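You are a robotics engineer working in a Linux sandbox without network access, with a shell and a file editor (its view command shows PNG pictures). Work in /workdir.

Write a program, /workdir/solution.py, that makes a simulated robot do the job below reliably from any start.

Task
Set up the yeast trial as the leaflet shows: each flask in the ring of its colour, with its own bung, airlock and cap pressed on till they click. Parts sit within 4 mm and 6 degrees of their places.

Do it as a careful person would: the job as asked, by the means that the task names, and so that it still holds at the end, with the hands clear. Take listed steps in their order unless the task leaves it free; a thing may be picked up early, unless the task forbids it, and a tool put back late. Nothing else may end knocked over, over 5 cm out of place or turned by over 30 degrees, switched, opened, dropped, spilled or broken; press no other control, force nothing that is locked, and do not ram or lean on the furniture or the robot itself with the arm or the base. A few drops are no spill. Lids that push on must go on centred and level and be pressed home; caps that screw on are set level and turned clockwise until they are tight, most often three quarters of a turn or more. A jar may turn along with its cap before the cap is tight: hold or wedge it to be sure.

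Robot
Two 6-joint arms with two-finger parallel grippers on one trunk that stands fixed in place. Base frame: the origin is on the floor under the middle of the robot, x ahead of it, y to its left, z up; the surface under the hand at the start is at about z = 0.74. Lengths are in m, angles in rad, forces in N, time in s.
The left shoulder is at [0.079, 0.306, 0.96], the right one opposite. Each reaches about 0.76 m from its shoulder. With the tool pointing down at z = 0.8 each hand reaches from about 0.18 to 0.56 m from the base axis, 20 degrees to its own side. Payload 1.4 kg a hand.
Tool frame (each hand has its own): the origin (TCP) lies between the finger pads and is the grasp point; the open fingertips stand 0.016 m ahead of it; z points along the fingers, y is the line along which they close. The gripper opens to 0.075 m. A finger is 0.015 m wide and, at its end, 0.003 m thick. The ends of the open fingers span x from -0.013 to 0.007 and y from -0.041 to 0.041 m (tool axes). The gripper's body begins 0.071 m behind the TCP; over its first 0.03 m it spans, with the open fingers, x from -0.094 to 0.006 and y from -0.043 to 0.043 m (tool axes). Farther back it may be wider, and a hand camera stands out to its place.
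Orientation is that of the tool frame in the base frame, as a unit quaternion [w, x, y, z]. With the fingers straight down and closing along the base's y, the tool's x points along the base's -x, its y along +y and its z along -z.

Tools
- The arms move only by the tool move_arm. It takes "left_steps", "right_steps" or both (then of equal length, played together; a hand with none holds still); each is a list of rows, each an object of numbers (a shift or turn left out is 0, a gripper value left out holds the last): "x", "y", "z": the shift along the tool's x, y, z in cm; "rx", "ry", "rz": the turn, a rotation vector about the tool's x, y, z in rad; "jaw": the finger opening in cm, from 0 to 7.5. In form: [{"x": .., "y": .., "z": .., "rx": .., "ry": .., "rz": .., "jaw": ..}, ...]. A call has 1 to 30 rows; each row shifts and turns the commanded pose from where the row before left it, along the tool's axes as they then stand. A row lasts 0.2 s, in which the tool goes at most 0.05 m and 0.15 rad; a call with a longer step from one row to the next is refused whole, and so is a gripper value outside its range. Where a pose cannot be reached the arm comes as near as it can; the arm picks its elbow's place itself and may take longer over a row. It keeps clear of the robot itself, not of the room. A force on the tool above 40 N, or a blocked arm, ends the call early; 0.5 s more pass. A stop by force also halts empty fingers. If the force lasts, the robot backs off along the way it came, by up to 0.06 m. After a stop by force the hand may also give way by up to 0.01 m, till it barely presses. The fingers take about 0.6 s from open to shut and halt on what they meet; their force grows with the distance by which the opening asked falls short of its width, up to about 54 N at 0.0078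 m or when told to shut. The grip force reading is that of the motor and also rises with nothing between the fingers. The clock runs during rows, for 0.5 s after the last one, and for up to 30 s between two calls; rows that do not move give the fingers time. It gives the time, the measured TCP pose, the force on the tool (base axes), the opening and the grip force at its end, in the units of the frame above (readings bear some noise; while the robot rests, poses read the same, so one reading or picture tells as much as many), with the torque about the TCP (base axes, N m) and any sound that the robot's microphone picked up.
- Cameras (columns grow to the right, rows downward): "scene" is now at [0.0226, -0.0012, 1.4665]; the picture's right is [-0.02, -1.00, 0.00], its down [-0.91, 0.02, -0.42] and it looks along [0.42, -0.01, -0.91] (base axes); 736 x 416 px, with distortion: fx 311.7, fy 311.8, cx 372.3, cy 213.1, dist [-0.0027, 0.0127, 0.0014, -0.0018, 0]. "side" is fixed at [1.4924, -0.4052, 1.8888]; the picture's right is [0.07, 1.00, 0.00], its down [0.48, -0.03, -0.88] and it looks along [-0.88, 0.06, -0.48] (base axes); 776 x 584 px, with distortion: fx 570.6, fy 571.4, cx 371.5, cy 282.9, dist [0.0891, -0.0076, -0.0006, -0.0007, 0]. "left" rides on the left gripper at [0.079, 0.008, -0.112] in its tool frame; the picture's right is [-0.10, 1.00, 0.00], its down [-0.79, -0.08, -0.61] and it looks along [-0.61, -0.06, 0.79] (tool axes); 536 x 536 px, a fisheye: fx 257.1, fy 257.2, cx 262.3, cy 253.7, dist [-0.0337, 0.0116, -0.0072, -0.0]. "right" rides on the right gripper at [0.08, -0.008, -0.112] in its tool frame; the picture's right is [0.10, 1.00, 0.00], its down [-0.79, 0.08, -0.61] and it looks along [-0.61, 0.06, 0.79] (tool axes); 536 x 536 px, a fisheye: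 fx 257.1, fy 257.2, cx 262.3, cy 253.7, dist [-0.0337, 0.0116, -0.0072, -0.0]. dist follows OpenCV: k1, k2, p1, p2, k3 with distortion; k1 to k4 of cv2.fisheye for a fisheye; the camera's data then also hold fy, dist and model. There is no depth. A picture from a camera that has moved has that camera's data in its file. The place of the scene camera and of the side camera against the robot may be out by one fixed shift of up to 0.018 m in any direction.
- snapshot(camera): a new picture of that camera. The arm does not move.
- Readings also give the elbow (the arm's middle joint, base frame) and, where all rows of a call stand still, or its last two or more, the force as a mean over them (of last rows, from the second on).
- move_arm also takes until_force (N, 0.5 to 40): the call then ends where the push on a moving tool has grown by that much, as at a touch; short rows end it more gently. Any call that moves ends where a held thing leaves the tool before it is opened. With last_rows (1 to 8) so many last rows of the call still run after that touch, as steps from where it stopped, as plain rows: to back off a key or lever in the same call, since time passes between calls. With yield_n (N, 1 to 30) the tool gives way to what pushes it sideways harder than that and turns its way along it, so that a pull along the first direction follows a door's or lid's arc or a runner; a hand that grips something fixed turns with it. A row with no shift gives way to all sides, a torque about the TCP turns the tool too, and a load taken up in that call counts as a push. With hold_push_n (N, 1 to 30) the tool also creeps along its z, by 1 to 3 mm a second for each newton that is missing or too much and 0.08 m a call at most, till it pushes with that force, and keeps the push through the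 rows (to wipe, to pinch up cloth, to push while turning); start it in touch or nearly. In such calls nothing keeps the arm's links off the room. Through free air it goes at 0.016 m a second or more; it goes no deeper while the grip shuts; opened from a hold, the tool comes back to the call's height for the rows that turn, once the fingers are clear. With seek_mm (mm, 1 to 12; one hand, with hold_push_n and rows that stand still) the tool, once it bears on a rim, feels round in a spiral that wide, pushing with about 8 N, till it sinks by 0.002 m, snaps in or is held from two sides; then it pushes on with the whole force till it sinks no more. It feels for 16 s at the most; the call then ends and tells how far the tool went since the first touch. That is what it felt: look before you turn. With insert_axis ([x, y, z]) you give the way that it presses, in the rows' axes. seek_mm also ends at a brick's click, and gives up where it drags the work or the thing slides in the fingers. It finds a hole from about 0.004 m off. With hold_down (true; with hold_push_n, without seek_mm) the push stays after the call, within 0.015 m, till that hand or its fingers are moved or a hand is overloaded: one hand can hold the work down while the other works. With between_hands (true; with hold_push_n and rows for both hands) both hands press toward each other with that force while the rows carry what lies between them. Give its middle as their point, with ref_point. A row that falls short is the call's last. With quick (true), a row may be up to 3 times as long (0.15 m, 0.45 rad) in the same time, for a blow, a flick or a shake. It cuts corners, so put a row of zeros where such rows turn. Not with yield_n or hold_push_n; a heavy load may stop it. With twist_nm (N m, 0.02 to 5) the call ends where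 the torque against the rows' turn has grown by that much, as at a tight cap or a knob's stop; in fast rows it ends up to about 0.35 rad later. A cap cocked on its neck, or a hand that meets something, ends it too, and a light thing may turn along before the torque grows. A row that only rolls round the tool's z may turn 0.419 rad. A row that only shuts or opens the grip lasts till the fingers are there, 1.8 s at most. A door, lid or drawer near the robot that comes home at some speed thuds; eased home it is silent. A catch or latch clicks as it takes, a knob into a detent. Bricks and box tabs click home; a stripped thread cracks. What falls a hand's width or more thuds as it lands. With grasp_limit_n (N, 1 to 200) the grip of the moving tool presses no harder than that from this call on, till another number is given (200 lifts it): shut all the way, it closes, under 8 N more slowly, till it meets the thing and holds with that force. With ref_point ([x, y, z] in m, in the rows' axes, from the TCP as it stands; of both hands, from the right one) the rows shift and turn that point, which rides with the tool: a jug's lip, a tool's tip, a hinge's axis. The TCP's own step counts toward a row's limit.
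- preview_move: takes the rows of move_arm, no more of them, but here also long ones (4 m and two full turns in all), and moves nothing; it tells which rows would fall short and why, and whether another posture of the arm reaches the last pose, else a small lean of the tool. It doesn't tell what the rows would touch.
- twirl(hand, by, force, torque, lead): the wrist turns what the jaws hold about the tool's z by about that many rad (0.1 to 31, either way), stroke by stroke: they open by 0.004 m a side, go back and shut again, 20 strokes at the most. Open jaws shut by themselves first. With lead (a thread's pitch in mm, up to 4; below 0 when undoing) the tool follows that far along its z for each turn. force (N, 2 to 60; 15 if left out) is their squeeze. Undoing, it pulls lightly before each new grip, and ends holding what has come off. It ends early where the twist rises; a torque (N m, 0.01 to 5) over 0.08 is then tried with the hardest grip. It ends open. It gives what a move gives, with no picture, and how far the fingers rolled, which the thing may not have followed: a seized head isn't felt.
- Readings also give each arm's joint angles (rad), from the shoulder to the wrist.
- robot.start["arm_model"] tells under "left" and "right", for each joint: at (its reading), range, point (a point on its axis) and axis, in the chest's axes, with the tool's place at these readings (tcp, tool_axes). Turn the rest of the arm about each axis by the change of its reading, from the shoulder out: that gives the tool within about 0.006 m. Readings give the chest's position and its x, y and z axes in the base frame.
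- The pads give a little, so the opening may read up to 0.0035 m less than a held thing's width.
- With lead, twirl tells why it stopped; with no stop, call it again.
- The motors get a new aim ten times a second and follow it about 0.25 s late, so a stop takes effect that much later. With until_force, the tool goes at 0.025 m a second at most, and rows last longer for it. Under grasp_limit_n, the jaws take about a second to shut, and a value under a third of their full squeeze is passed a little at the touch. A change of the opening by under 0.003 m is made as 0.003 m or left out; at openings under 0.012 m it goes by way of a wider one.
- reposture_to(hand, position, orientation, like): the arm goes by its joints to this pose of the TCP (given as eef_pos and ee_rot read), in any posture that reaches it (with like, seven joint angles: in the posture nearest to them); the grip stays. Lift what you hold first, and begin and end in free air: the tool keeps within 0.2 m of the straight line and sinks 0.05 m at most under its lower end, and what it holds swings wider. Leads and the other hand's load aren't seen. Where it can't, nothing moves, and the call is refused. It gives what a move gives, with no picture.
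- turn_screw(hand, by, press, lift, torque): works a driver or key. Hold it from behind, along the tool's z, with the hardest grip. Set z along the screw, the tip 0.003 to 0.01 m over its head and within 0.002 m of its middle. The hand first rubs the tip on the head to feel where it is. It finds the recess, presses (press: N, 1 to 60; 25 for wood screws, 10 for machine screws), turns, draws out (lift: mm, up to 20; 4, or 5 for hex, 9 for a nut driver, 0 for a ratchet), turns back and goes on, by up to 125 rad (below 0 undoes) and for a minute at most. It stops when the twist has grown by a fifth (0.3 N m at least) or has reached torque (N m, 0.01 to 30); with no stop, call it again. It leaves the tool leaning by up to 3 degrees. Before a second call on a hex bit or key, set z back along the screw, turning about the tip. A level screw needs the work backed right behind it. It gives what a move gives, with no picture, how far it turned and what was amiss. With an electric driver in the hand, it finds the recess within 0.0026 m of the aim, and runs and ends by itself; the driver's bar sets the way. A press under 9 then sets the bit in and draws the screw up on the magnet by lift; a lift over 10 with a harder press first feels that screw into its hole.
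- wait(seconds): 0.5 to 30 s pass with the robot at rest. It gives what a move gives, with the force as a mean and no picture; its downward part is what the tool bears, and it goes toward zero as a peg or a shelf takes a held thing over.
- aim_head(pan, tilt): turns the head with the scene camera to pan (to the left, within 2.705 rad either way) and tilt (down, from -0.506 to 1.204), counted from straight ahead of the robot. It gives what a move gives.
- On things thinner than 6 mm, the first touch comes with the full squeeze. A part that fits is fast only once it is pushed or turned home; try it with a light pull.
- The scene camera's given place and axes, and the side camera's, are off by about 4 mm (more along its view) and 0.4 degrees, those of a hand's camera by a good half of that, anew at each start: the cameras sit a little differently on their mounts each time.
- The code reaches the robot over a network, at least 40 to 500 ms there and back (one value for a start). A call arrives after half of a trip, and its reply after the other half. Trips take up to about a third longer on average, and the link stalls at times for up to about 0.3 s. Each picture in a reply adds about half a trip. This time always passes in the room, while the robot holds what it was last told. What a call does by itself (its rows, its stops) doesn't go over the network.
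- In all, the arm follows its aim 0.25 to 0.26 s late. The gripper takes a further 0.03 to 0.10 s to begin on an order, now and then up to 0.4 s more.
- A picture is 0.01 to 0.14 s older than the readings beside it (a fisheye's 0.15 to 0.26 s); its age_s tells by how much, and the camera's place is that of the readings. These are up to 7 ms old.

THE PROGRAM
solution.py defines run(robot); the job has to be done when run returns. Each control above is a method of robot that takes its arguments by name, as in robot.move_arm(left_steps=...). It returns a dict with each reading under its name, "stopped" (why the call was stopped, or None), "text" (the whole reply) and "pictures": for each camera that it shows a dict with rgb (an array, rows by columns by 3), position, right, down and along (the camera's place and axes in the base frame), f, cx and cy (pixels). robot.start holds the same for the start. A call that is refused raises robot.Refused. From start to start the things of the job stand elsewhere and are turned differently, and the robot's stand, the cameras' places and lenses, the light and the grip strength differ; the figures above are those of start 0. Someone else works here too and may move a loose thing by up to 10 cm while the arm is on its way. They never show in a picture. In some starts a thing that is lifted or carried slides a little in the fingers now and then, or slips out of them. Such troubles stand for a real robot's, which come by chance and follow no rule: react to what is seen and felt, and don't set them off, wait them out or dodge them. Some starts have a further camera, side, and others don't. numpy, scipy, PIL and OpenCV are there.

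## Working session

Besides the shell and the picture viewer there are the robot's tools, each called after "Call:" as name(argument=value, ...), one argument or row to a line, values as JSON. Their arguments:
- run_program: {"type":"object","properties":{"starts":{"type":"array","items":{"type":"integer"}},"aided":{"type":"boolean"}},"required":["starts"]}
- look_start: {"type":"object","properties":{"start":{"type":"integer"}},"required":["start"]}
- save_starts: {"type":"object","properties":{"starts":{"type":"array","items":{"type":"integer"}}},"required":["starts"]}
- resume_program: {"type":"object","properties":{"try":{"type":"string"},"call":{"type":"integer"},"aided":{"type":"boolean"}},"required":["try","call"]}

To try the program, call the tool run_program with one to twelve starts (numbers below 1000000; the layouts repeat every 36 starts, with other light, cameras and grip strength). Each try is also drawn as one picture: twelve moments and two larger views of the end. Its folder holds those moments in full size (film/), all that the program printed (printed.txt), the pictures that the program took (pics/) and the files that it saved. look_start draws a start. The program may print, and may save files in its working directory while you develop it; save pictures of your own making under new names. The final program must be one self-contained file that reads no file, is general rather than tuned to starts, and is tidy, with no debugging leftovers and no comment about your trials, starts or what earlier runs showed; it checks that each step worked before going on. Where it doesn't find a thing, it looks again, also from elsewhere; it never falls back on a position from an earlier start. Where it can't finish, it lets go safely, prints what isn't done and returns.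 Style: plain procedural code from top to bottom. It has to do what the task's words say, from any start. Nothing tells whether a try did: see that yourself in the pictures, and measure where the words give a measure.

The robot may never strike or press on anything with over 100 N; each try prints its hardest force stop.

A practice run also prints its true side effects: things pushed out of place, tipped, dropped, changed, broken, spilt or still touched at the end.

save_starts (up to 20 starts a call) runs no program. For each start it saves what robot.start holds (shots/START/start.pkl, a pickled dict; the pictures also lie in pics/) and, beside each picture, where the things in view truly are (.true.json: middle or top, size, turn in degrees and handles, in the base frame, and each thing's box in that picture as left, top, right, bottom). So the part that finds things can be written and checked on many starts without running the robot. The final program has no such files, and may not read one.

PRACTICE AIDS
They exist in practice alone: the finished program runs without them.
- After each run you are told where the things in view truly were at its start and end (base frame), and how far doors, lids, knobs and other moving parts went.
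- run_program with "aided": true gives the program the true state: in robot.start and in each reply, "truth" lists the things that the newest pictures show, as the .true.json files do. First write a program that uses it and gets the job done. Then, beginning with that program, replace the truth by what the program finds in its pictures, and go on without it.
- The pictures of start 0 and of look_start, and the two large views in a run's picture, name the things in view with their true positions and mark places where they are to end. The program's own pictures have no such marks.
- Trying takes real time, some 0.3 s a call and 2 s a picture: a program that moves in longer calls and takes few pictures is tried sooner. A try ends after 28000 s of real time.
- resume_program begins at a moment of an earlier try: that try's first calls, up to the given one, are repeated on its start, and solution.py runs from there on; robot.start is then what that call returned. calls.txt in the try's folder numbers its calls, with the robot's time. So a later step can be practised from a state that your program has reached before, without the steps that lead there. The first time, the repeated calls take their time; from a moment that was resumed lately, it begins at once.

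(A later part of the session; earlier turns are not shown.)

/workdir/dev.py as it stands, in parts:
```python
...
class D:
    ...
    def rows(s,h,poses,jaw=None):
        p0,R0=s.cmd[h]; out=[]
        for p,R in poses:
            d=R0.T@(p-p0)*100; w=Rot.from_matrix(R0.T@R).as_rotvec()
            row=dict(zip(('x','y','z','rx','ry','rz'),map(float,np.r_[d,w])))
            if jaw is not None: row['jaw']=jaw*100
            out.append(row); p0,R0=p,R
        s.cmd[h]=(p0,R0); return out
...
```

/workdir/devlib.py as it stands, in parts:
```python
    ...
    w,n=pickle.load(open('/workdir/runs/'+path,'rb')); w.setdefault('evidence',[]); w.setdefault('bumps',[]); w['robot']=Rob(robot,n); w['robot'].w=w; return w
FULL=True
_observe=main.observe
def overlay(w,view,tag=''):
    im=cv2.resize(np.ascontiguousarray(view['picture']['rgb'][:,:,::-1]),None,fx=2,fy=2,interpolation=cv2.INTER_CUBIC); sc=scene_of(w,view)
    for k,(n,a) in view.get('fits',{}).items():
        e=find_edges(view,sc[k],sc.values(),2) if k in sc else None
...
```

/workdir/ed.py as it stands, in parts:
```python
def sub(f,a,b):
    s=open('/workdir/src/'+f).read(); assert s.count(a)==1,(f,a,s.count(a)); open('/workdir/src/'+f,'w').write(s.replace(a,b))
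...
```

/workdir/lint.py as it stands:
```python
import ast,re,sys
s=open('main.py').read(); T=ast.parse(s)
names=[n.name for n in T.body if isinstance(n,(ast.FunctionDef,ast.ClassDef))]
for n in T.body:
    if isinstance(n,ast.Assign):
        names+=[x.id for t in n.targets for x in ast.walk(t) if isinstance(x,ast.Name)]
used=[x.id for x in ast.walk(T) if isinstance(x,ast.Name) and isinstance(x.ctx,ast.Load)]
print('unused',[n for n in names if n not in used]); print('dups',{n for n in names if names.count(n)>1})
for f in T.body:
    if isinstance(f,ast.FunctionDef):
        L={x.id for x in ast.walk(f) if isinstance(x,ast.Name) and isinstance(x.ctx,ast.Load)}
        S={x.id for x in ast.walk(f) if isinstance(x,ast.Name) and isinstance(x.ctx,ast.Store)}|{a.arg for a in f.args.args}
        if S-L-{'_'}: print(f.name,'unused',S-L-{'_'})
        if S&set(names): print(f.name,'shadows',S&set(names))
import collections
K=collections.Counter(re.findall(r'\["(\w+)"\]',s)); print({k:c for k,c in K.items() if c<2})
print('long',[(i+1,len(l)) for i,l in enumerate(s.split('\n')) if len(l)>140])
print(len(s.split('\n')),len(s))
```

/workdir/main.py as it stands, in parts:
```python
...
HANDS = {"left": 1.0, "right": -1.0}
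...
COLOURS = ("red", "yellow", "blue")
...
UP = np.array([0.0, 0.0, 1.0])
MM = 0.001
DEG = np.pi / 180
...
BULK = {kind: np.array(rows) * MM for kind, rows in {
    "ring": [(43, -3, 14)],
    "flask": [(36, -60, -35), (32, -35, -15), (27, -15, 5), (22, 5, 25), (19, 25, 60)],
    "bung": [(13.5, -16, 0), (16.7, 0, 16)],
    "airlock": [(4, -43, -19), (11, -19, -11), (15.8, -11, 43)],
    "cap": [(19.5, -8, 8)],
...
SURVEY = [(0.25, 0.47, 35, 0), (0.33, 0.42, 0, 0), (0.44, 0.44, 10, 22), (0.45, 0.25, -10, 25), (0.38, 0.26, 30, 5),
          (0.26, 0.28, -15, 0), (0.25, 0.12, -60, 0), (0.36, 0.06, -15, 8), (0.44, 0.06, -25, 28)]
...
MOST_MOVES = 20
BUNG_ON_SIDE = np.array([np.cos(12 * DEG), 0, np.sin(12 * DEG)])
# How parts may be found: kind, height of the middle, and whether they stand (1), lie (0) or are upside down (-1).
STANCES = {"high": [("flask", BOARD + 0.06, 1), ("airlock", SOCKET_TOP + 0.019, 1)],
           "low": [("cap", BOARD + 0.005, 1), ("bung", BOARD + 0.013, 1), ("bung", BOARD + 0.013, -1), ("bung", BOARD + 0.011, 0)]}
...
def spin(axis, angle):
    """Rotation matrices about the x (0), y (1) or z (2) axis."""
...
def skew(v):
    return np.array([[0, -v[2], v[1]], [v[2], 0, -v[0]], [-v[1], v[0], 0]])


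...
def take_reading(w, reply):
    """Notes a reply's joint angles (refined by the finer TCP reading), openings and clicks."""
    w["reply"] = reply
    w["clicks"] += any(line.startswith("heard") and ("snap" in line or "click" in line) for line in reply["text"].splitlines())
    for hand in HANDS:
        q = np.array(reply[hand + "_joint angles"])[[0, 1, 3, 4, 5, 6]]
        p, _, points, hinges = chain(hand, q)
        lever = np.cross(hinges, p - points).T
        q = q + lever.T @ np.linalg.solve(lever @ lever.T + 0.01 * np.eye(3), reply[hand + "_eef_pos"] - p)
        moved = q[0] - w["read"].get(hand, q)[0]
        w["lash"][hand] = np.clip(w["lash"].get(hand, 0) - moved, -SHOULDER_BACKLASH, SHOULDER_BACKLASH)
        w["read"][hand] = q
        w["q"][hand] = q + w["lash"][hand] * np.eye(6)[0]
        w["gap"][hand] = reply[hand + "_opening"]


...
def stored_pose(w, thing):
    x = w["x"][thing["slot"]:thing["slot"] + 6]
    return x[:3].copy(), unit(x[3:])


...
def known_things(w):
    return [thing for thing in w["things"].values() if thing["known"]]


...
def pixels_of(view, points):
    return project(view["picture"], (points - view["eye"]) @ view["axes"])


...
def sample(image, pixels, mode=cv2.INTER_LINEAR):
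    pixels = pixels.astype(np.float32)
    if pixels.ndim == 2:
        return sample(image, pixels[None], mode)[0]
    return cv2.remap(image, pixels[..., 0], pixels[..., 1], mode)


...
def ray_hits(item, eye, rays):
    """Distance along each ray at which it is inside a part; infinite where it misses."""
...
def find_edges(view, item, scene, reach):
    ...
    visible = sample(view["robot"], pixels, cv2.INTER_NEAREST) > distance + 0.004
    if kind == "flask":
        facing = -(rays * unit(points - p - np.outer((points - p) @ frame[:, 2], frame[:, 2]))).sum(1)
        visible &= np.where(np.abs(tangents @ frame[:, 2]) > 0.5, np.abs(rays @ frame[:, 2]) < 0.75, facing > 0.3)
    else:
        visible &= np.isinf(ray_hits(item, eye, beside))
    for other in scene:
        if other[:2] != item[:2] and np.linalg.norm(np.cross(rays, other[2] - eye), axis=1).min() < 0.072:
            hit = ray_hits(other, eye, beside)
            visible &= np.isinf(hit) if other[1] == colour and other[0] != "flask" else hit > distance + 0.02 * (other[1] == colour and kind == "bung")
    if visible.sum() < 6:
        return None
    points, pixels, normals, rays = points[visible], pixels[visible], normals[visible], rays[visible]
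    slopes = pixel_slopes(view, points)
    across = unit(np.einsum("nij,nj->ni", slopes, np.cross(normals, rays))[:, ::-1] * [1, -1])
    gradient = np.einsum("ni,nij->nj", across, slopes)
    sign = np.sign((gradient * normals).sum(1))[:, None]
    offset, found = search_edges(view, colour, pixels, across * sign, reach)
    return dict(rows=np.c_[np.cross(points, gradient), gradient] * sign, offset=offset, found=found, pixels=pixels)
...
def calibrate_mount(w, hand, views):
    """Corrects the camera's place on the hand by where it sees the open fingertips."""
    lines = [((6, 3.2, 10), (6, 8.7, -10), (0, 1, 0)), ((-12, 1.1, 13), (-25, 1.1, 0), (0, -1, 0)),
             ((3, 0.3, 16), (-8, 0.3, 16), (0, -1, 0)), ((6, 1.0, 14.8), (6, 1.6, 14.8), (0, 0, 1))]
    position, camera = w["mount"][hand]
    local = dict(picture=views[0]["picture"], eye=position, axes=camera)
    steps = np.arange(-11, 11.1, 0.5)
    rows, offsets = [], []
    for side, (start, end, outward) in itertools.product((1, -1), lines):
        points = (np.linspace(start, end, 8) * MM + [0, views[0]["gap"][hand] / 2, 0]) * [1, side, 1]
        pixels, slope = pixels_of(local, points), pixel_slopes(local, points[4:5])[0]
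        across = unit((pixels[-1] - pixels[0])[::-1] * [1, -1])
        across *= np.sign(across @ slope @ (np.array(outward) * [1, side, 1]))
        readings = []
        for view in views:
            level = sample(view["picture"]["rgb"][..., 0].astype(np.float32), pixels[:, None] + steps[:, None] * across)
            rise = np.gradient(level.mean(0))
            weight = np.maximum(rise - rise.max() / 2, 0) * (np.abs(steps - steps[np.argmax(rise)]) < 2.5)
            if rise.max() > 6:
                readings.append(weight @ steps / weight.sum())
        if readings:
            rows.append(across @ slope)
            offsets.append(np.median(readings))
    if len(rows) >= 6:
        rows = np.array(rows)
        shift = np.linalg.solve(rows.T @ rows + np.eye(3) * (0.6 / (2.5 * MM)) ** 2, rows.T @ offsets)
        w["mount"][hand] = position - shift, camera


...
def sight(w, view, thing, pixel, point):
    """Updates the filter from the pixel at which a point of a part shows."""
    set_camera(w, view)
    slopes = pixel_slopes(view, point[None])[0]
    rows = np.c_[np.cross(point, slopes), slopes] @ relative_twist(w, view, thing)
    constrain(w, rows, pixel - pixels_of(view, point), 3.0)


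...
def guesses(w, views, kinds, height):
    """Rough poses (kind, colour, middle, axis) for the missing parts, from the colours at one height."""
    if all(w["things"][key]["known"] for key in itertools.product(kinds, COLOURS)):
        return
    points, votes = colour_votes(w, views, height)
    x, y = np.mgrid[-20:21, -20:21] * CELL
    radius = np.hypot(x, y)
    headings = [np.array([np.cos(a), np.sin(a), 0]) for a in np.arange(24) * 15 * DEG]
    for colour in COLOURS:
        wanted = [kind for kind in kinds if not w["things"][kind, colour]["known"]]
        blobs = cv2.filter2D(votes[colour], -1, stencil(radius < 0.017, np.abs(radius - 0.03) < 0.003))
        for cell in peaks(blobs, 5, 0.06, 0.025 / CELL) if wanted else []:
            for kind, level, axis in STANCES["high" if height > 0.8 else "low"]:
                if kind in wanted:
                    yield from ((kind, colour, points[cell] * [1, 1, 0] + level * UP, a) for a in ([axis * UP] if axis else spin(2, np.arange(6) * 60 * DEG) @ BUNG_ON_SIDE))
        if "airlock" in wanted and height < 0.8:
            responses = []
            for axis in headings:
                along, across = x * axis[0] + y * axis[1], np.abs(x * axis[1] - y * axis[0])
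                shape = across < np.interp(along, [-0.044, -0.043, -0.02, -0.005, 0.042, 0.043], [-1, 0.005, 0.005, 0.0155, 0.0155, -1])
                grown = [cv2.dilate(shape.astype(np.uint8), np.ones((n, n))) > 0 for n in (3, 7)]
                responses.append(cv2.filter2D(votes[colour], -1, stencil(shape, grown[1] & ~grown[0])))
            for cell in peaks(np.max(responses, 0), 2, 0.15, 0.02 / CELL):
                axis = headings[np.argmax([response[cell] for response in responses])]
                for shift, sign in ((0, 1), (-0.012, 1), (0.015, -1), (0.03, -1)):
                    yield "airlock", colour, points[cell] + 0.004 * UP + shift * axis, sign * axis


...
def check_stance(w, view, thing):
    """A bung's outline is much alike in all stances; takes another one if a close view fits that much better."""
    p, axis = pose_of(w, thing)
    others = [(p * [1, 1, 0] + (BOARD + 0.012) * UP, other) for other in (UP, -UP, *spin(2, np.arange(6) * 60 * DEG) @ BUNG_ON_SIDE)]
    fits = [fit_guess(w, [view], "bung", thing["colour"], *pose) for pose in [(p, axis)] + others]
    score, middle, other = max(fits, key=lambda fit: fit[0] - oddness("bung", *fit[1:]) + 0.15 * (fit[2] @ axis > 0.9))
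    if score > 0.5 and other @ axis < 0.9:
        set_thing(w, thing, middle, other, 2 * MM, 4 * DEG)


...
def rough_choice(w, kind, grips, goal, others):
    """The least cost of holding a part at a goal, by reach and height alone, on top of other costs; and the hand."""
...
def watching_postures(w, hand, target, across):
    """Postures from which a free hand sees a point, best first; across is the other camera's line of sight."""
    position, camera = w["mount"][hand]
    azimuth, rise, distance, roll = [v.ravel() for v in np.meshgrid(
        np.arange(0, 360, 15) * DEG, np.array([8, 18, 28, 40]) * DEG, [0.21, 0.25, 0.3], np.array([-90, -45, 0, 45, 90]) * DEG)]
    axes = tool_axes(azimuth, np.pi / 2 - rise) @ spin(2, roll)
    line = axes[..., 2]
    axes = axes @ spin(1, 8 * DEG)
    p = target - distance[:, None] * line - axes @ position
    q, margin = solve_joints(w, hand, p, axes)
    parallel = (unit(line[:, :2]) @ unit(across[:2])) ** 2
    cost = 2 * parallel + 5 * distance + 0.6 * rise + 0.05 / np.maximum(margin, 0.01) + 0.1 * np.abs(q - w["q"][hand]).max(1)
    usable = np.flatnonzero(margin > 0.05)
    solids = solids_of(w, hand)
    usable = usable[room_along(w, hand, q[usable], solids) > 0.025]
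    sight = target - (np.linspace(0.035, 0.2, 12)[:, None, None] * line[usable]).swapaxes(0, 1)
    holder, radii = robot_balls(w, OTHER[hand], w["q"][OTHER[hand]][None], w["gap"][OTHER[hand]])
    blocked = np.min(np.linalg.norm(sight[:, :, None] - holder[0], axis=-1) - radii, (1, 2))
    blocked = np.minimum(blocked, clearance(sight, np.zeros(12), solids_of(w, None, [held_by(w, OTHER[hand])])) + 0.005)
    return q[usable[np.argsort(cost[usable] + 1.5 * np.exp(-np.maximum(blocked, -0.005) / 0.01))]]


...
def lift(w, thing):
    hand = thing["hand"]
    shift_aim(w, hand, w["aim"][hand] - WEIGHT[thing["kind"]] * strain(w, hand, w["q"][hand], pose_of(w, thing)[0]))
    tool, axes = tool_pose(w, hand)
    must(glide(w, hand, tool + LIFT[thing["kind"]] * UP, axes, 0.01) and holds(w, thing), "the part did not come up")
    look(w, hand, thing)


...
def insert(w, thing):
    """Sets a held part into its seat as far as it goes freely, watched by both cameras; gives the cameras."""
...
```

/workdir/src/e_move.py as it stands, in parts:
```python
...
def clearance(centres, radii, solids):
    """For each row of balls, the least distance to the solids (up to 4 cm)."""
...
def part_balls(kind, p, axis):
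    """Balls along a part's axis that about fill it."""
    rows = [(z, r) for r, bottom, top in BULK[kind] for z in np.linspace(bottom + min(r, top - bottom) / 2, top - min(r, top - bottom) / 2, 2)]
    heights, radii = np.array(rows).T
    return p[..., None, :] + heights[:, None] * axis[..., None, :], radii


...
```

```bash
cd /workdir && for n in 383 577 718 1149 1165 1191 1303 1401 1553 1580; do sed -n ${n}p main.py; done; grep -n "lift\b" src/e_move.py; grep -n "sight\b" src/h_look.py; grep -n "side_room\|SIDE_ROOM" main.py | head
```

```text
            doubt = max(np.trace(m @ w["cov"] @ m.T) for m in [skew(line / distance) @ np.c_[-skew(end), np.eye(3)] @ twist for end in ends])
            visible &= np.isinf(hit) if other[1] == colour and other[0] != "flask" else hit > distance + 0.02 * (other[1] == colour and kind == "bung")
    rows = [(z, r) for r, bottom, top in BULK[kind] for z in np.linspace(bottom + min(r, top - bottom) / 2, top - min(r, top - bottom) / 2, 2)]
                    yield from ((kind, colour, points[cell] * [1, 1, 0] + level * UP, a) for a in ([axis * UP] if axis else spin(2, np.arange(6) * 60 * DEG) @ BUNG_ON_SIDE))
    views = [view for view in views if sample(view["robot"], pixels_of(view, p[None]), cv2.INTER_NEAREST)[0] > 0.9 * np.linalg.norm(p - view["eye"])]
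    parts = [thing for thing in known_things(w) if thing["kind"] != "ring" and not (thing["home"] and p[2] > stored_pose(w, thing)[0][2] + 0.03)]
    cost[free] = np.where(room > -3 * MM - slack, 2.5 * np.exp(-np.maximum(room, -0.01) / 0.003) + 0.3 * np.exp(-room / 0.015), np.inf).sum(0)
    routes = [(rough_choice(w, thing["kind"], grips, goal, costs), rough_choice(w, thing["kind"], last_grips, goal, seating), goal) for goal in goals]
    spots = {colour: np.median([s[colour] for s in sightings if colour in s], 0) for colour in COLOURS if any(colour in s for s in sightings)}
    stops = sorted(itertools.product(HANDS, SURVEY), key=lambda s: np.linalg.norm(last - np.multiply(s[1][:2], [1, HANDS[s[0]]]), axis=1).min())
221:    swing, twist, pull, lift = w["rng"].uniform([-1, -1, 0, 0.03], [1, 1, 0.3, 0.27], (len(p), 4)).T
225:    joints, margin = solve_joints(w, hand, shoulder(hand) + out + lift[:, None] * UP, axes)
160:    """Postures from which a free hand sees a point, best first; across is the other camera's line of sight."""
174:    sight = target - (np.linspace(0.035, 0.2, 12)[:, None, None] * line[usable]).swapaxes(0, 1)
176:    blocked = np.min(np.linalg.norm(sight[:, :, None] - holder[0], axis=-1) - radii, (1, 2))
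177:    blocked = np.minimum(blocked, clearance(sight, np.zeros(12), solids_of(w, None, [held_by(w, OTHER[hand])])) + 0.005)
57:SIDE_ROOM = (0.018, 0.008)
1320:    gaps = WIDTH[thing["kind"]] + np.array(SIDE_ROOM)
```

```bash
cd /workdir && python - <<'E'
from ed import *
sub('c_filter.py','''            doubt = max(np.trace(m @ w["cov"] @ m.T) for m in [skew(line / distance) @ np.c_[-skew(end), np.eye(3)] @ twist for end in ends])
''','''            sideways = [skew(line / distance) @ np.c_[-skew(end), np.eye(3)] @ twist for end in ends]
            doubt = max(np.trace(rows @ w["cov"] @ rows.T) for rows in sideways)
''')
sub('d_pic.py','''            hit = ray_hits(other, eye, beside)
            visible &= np.isinf(hit) if other[1] == colour and other[0] != "flask" else hit > distance + 0.02 * (other[1] == colour and kind == "bung")
''','''            hit, alike = ray_hits(other, eye, beside), other[1] == colour
            visible &= np.isinf(hit) if alike and other[0] != "flask" else hit > distance + 0.02 * (alike and kind == "bung")
''')
sub('e_move.py','''    rows = [(z, r) for r, bottom, top in BULK[kind] for z in np.linspace(bottom + min(r, top - bottom) / 2, top - min(r, top - bottom) / 2, 2)]
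    heights, radii = np.array(rows).T
    return p[..., None, :] + heights[:, None] * axis[..., None, :], radii
''','''    radii, bottoms, tops = BULK[kind].T
    inset = np.minimum(radii, tops - bottoms) / 2
    heights = np.c_[bottoms + inset, tops - inset].ravel()
    return p[..., None, :] + heights[:, None] * axis[..., None, :], np.repeat(radii, 2)
''')
sub('f_find.py','''            for kind, level, axis in STANCES["high" if height > 0.8 else "low"]:
                if kind in wanted:
                    yield from ((kind, colour, points[cell] * [1, 1, 0] + level * UP, a) for a in ([axis * UP] if axis else spin(2, np.arange(6) * 60 * DEG) @ BUNG_ON_SIDE))
''','''            for kind, level, sign in STANCES["high" if height > 0.8 else "low"]:
                if kind in wanted:
                    for axis in [sign * UP] if sign else BUNG_ON_SIDE:
                        yield kind, colour, points[cell] * [1, 1, 0] + level * UP, axis
''')
sub('f_find.py','''(UP, -UP, *spin(2, np.arange(6) * 60 * DEG) @ BUNG_ON_SIDE)]''','''(UP, -UP, *BUNG_ON_SIDE)]''')
sub('a_head.py','''BUNG_ON_SIDE = np.array([np.cos(12 * DEG), 0, np.sin(12 * DEG)])
''','''# Axes that a bung lying on its side may have.
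BUNG_ON_SIDE = np.array([(0.978 * np.cos(heading), 0.978 * np.sin(heading), 0.208) for heading in np.arange(0, 360, 60) * DEG])
''')
sub('f_find.py','''    views = [view for view in views if sample(view["robot"], pixels_of(view, p[None]), cv2.INTER_NEAREST)[0] > 0.9 * np.linalg.norm(p - view["eye"])]
''','''    views = [view for view in views
             if sample(view["robot"], pixels_of(view, p[None]), cv2.INTER_NEAREST)[0] > 0.9 * np.linalg.norm(p - view["eye"])]
''')
sub('f_find.py','''    parts = [thing for thing in known_things(w) if thing["kind"] != "ring" and not (thing["home"] and p[2] > stored_pose(w, thing)[0][2] + 0.03)]
''','''    """Whether a part at this pose would be inside another one or inside the rack."""
    parts = [thing for thing in known_things(w)
             if thing["kind"] != "ring" and not (thing["home"] and p[2] > stored_pose(w, thing)[0][2] + 0.03)]
''')
sub('g_plan.py','''    cost[free] = np.where(room > -3 * MM - slack, 2.5 * np.exp(-np.maximum(room, -0.01) / 0.003) + 0.3 * np.exp(-room / 0.015), np.inf).sum(0)
''','''    closeness = 2.5 * np.exp(-np.maximum(room, -0.01) / 0.003) + 0.3 * np.exp(-room / 0.015)
    cost[free] = np.where(room > -3 * MM - slack, closeness, np.inf).sum(0)
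''')
sub('g_plan.py','''    routes = [(rough_choice(w, thing["kind"], grips, goal, costs), rough_choice(w, thing["kind"], last_grips, goal, seating), goal) for goal in goals]
''','''    routes = [(rough_choice(w, thing["kind"], grips, goal, costs), rough_choice(w, thing["kind"], last_grips, goal, seating), goal)
              for goal in goals]
''')
sub('h_look.py','''    spots = {colour: np.median([s[colour] for s in sightings if colour in s], 0) for colour in COLOURS if any(colour in s for s in sightings)}
''','''    spots = {colour: [seen[colour] for seen in sightings if colour in seen] for colour in COLOURS}
    spots = {colour: np.median(points, 0) for colour, points in spots.items() if points}
''')
sub('h_look.py','''    stops = sorted(itertools.product(HANDS, SURVEY), key=lambda s: np.linalg.norm(last - np.multiply(s[1][:2], [1, HANDS[s[0]]]), axis=1).min())
''','''    stops = sorted(itertools.product(HANDS, SURVEY),
                   key=lambda stop: np.linalg.norm(last - np.multiply(stop[1][:2], [1, HANDS[stop[0]]]), axis=1).min())
''')
sub('e_move.py','swing, twist, pull, lift =','swing, twist, pull, rise =')
sub('e_move.py','out + lift[:, None]','out + rise[:, None]')
sub('h_look.py','    sight = target -','    rays = target -')
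sub('h_look.py','np.linalg.norm(sight[:, :, None]','np.linalg.norm(rays[:, :, None]')
sub('h_look.py','clearance(sight, np.zeros(12)','clearance(rays, np.zeros(12)')
sub('h_look.py','''    position, camera = w["mount"][hand]
    azimuth''','''    azimuth''')
sub('h_look.py','''line - axes @ position''','''line - axes @ w["mount"][hand][0]''')
sub('b_kin.py','''    w["reply"] = reply
''','')
s=open('devlib.py').read()
s=s.replace("FULL=True\n","FULL=True\n_tr=main.take_reading\ndef take_reading(w,r): w['reply']=r; _tr(w,r)\nmain.take_reading=take_reading\n"); open('devlib.py','w').write(s)
E
./build.sh; python lint.py; cp -r src /tmp/src_027; python - <<'E'
import sys,numpy as np,importlib.util
sys.path.insert(0,'/workdir'); import main
old={}; exec(''.join(open(f).read() for f in sorted(__import__('glob').glob('/tmp/src_026/[a-z]_*.py'))),old)
for k in main.BULK:
    a=main.part_balls(k,np.zeros((1,3)),main.UP[None]); b=old['part_balls'](k,np.zeros((1,3)),main.UP[None]); print(k,np.allclose(a[0],b[0]),np.allclose(a[1],b[1]))
print(np.abs(main.BUNG_ON_SIDE-old['spin'](2,np.arange(6)*60*main.DEG)@old['BUNG_ON_SIDE']).max())
E
cp main.py solution.py; grep -n "open(\|import\|truth\|#" solution.py | cut -c1-150
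```

```text
unused ['run']
dups set()
{'right': 1, 'down': 1, 'along': 1, 'position': 1, 'jaw': 1, 'grip': 1, 'spin': 1}
long []
1984 97808
ring True True
flask True True
bung True True
airlock True True
cap True True
0.00014760073380570837
6:import itertools
7:import re
9:import cv2
10:import numpy as np
11:from scipy.sparse.csgraph import dijkstra
12:from scipy.spatial.transform import Rotation
22:# Heights of the furniture, in the frame that the filter ties to the rings.
29:# Coloured surface of each part as (radius, height) about its middle; of a flask, its neck band.
40:# Stacked cylinders (radius, bottom, top) that enclose each part.
49:# Height of each part's middle over that of the part under it once it is home, and how deep it goes in.
52:# Gripping: the width taken, the heights on the part down to which the fingers may reach, and the pads' middle.
60:# Pressing: a touch, the grip, the light push between pulses, their peaks and a firm push (N).
62:# How far the soft arm's commanded pose may lie from its true one before it counts as blocked.
66:# Tool poses for pictures from above: x, y to the arm's own side, heading and pitch in degrees.
71:# Axes that a bung lying on its side may have.
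73:# How parts may be found: kind, height of the middle, and whether they stand (1), lie (0) or are upside down (-1).
87:# Filter state of one arm: joint offsets, joint play, base shift, tool shift, tool turn.
102:# ---------------------------------------------------------------- geometry
144:# ---------------------------------------------------------------- arm kinematics
226:# ---------------------------------------------------------------- the filter
411:# ---------------------------------------------------------------- pictures
637:# ---------------------------------------------------------------- room and motion
908:# ---------------------------------------------------------------- finding things
1236:# ---------------------------------------------------------------- choosing grips
1444:# ---------------------------------------------------------------- looking
1635:# ---------------------------------------------------------------- handling
1865:# ---------------------------------------------------------------- the job
```

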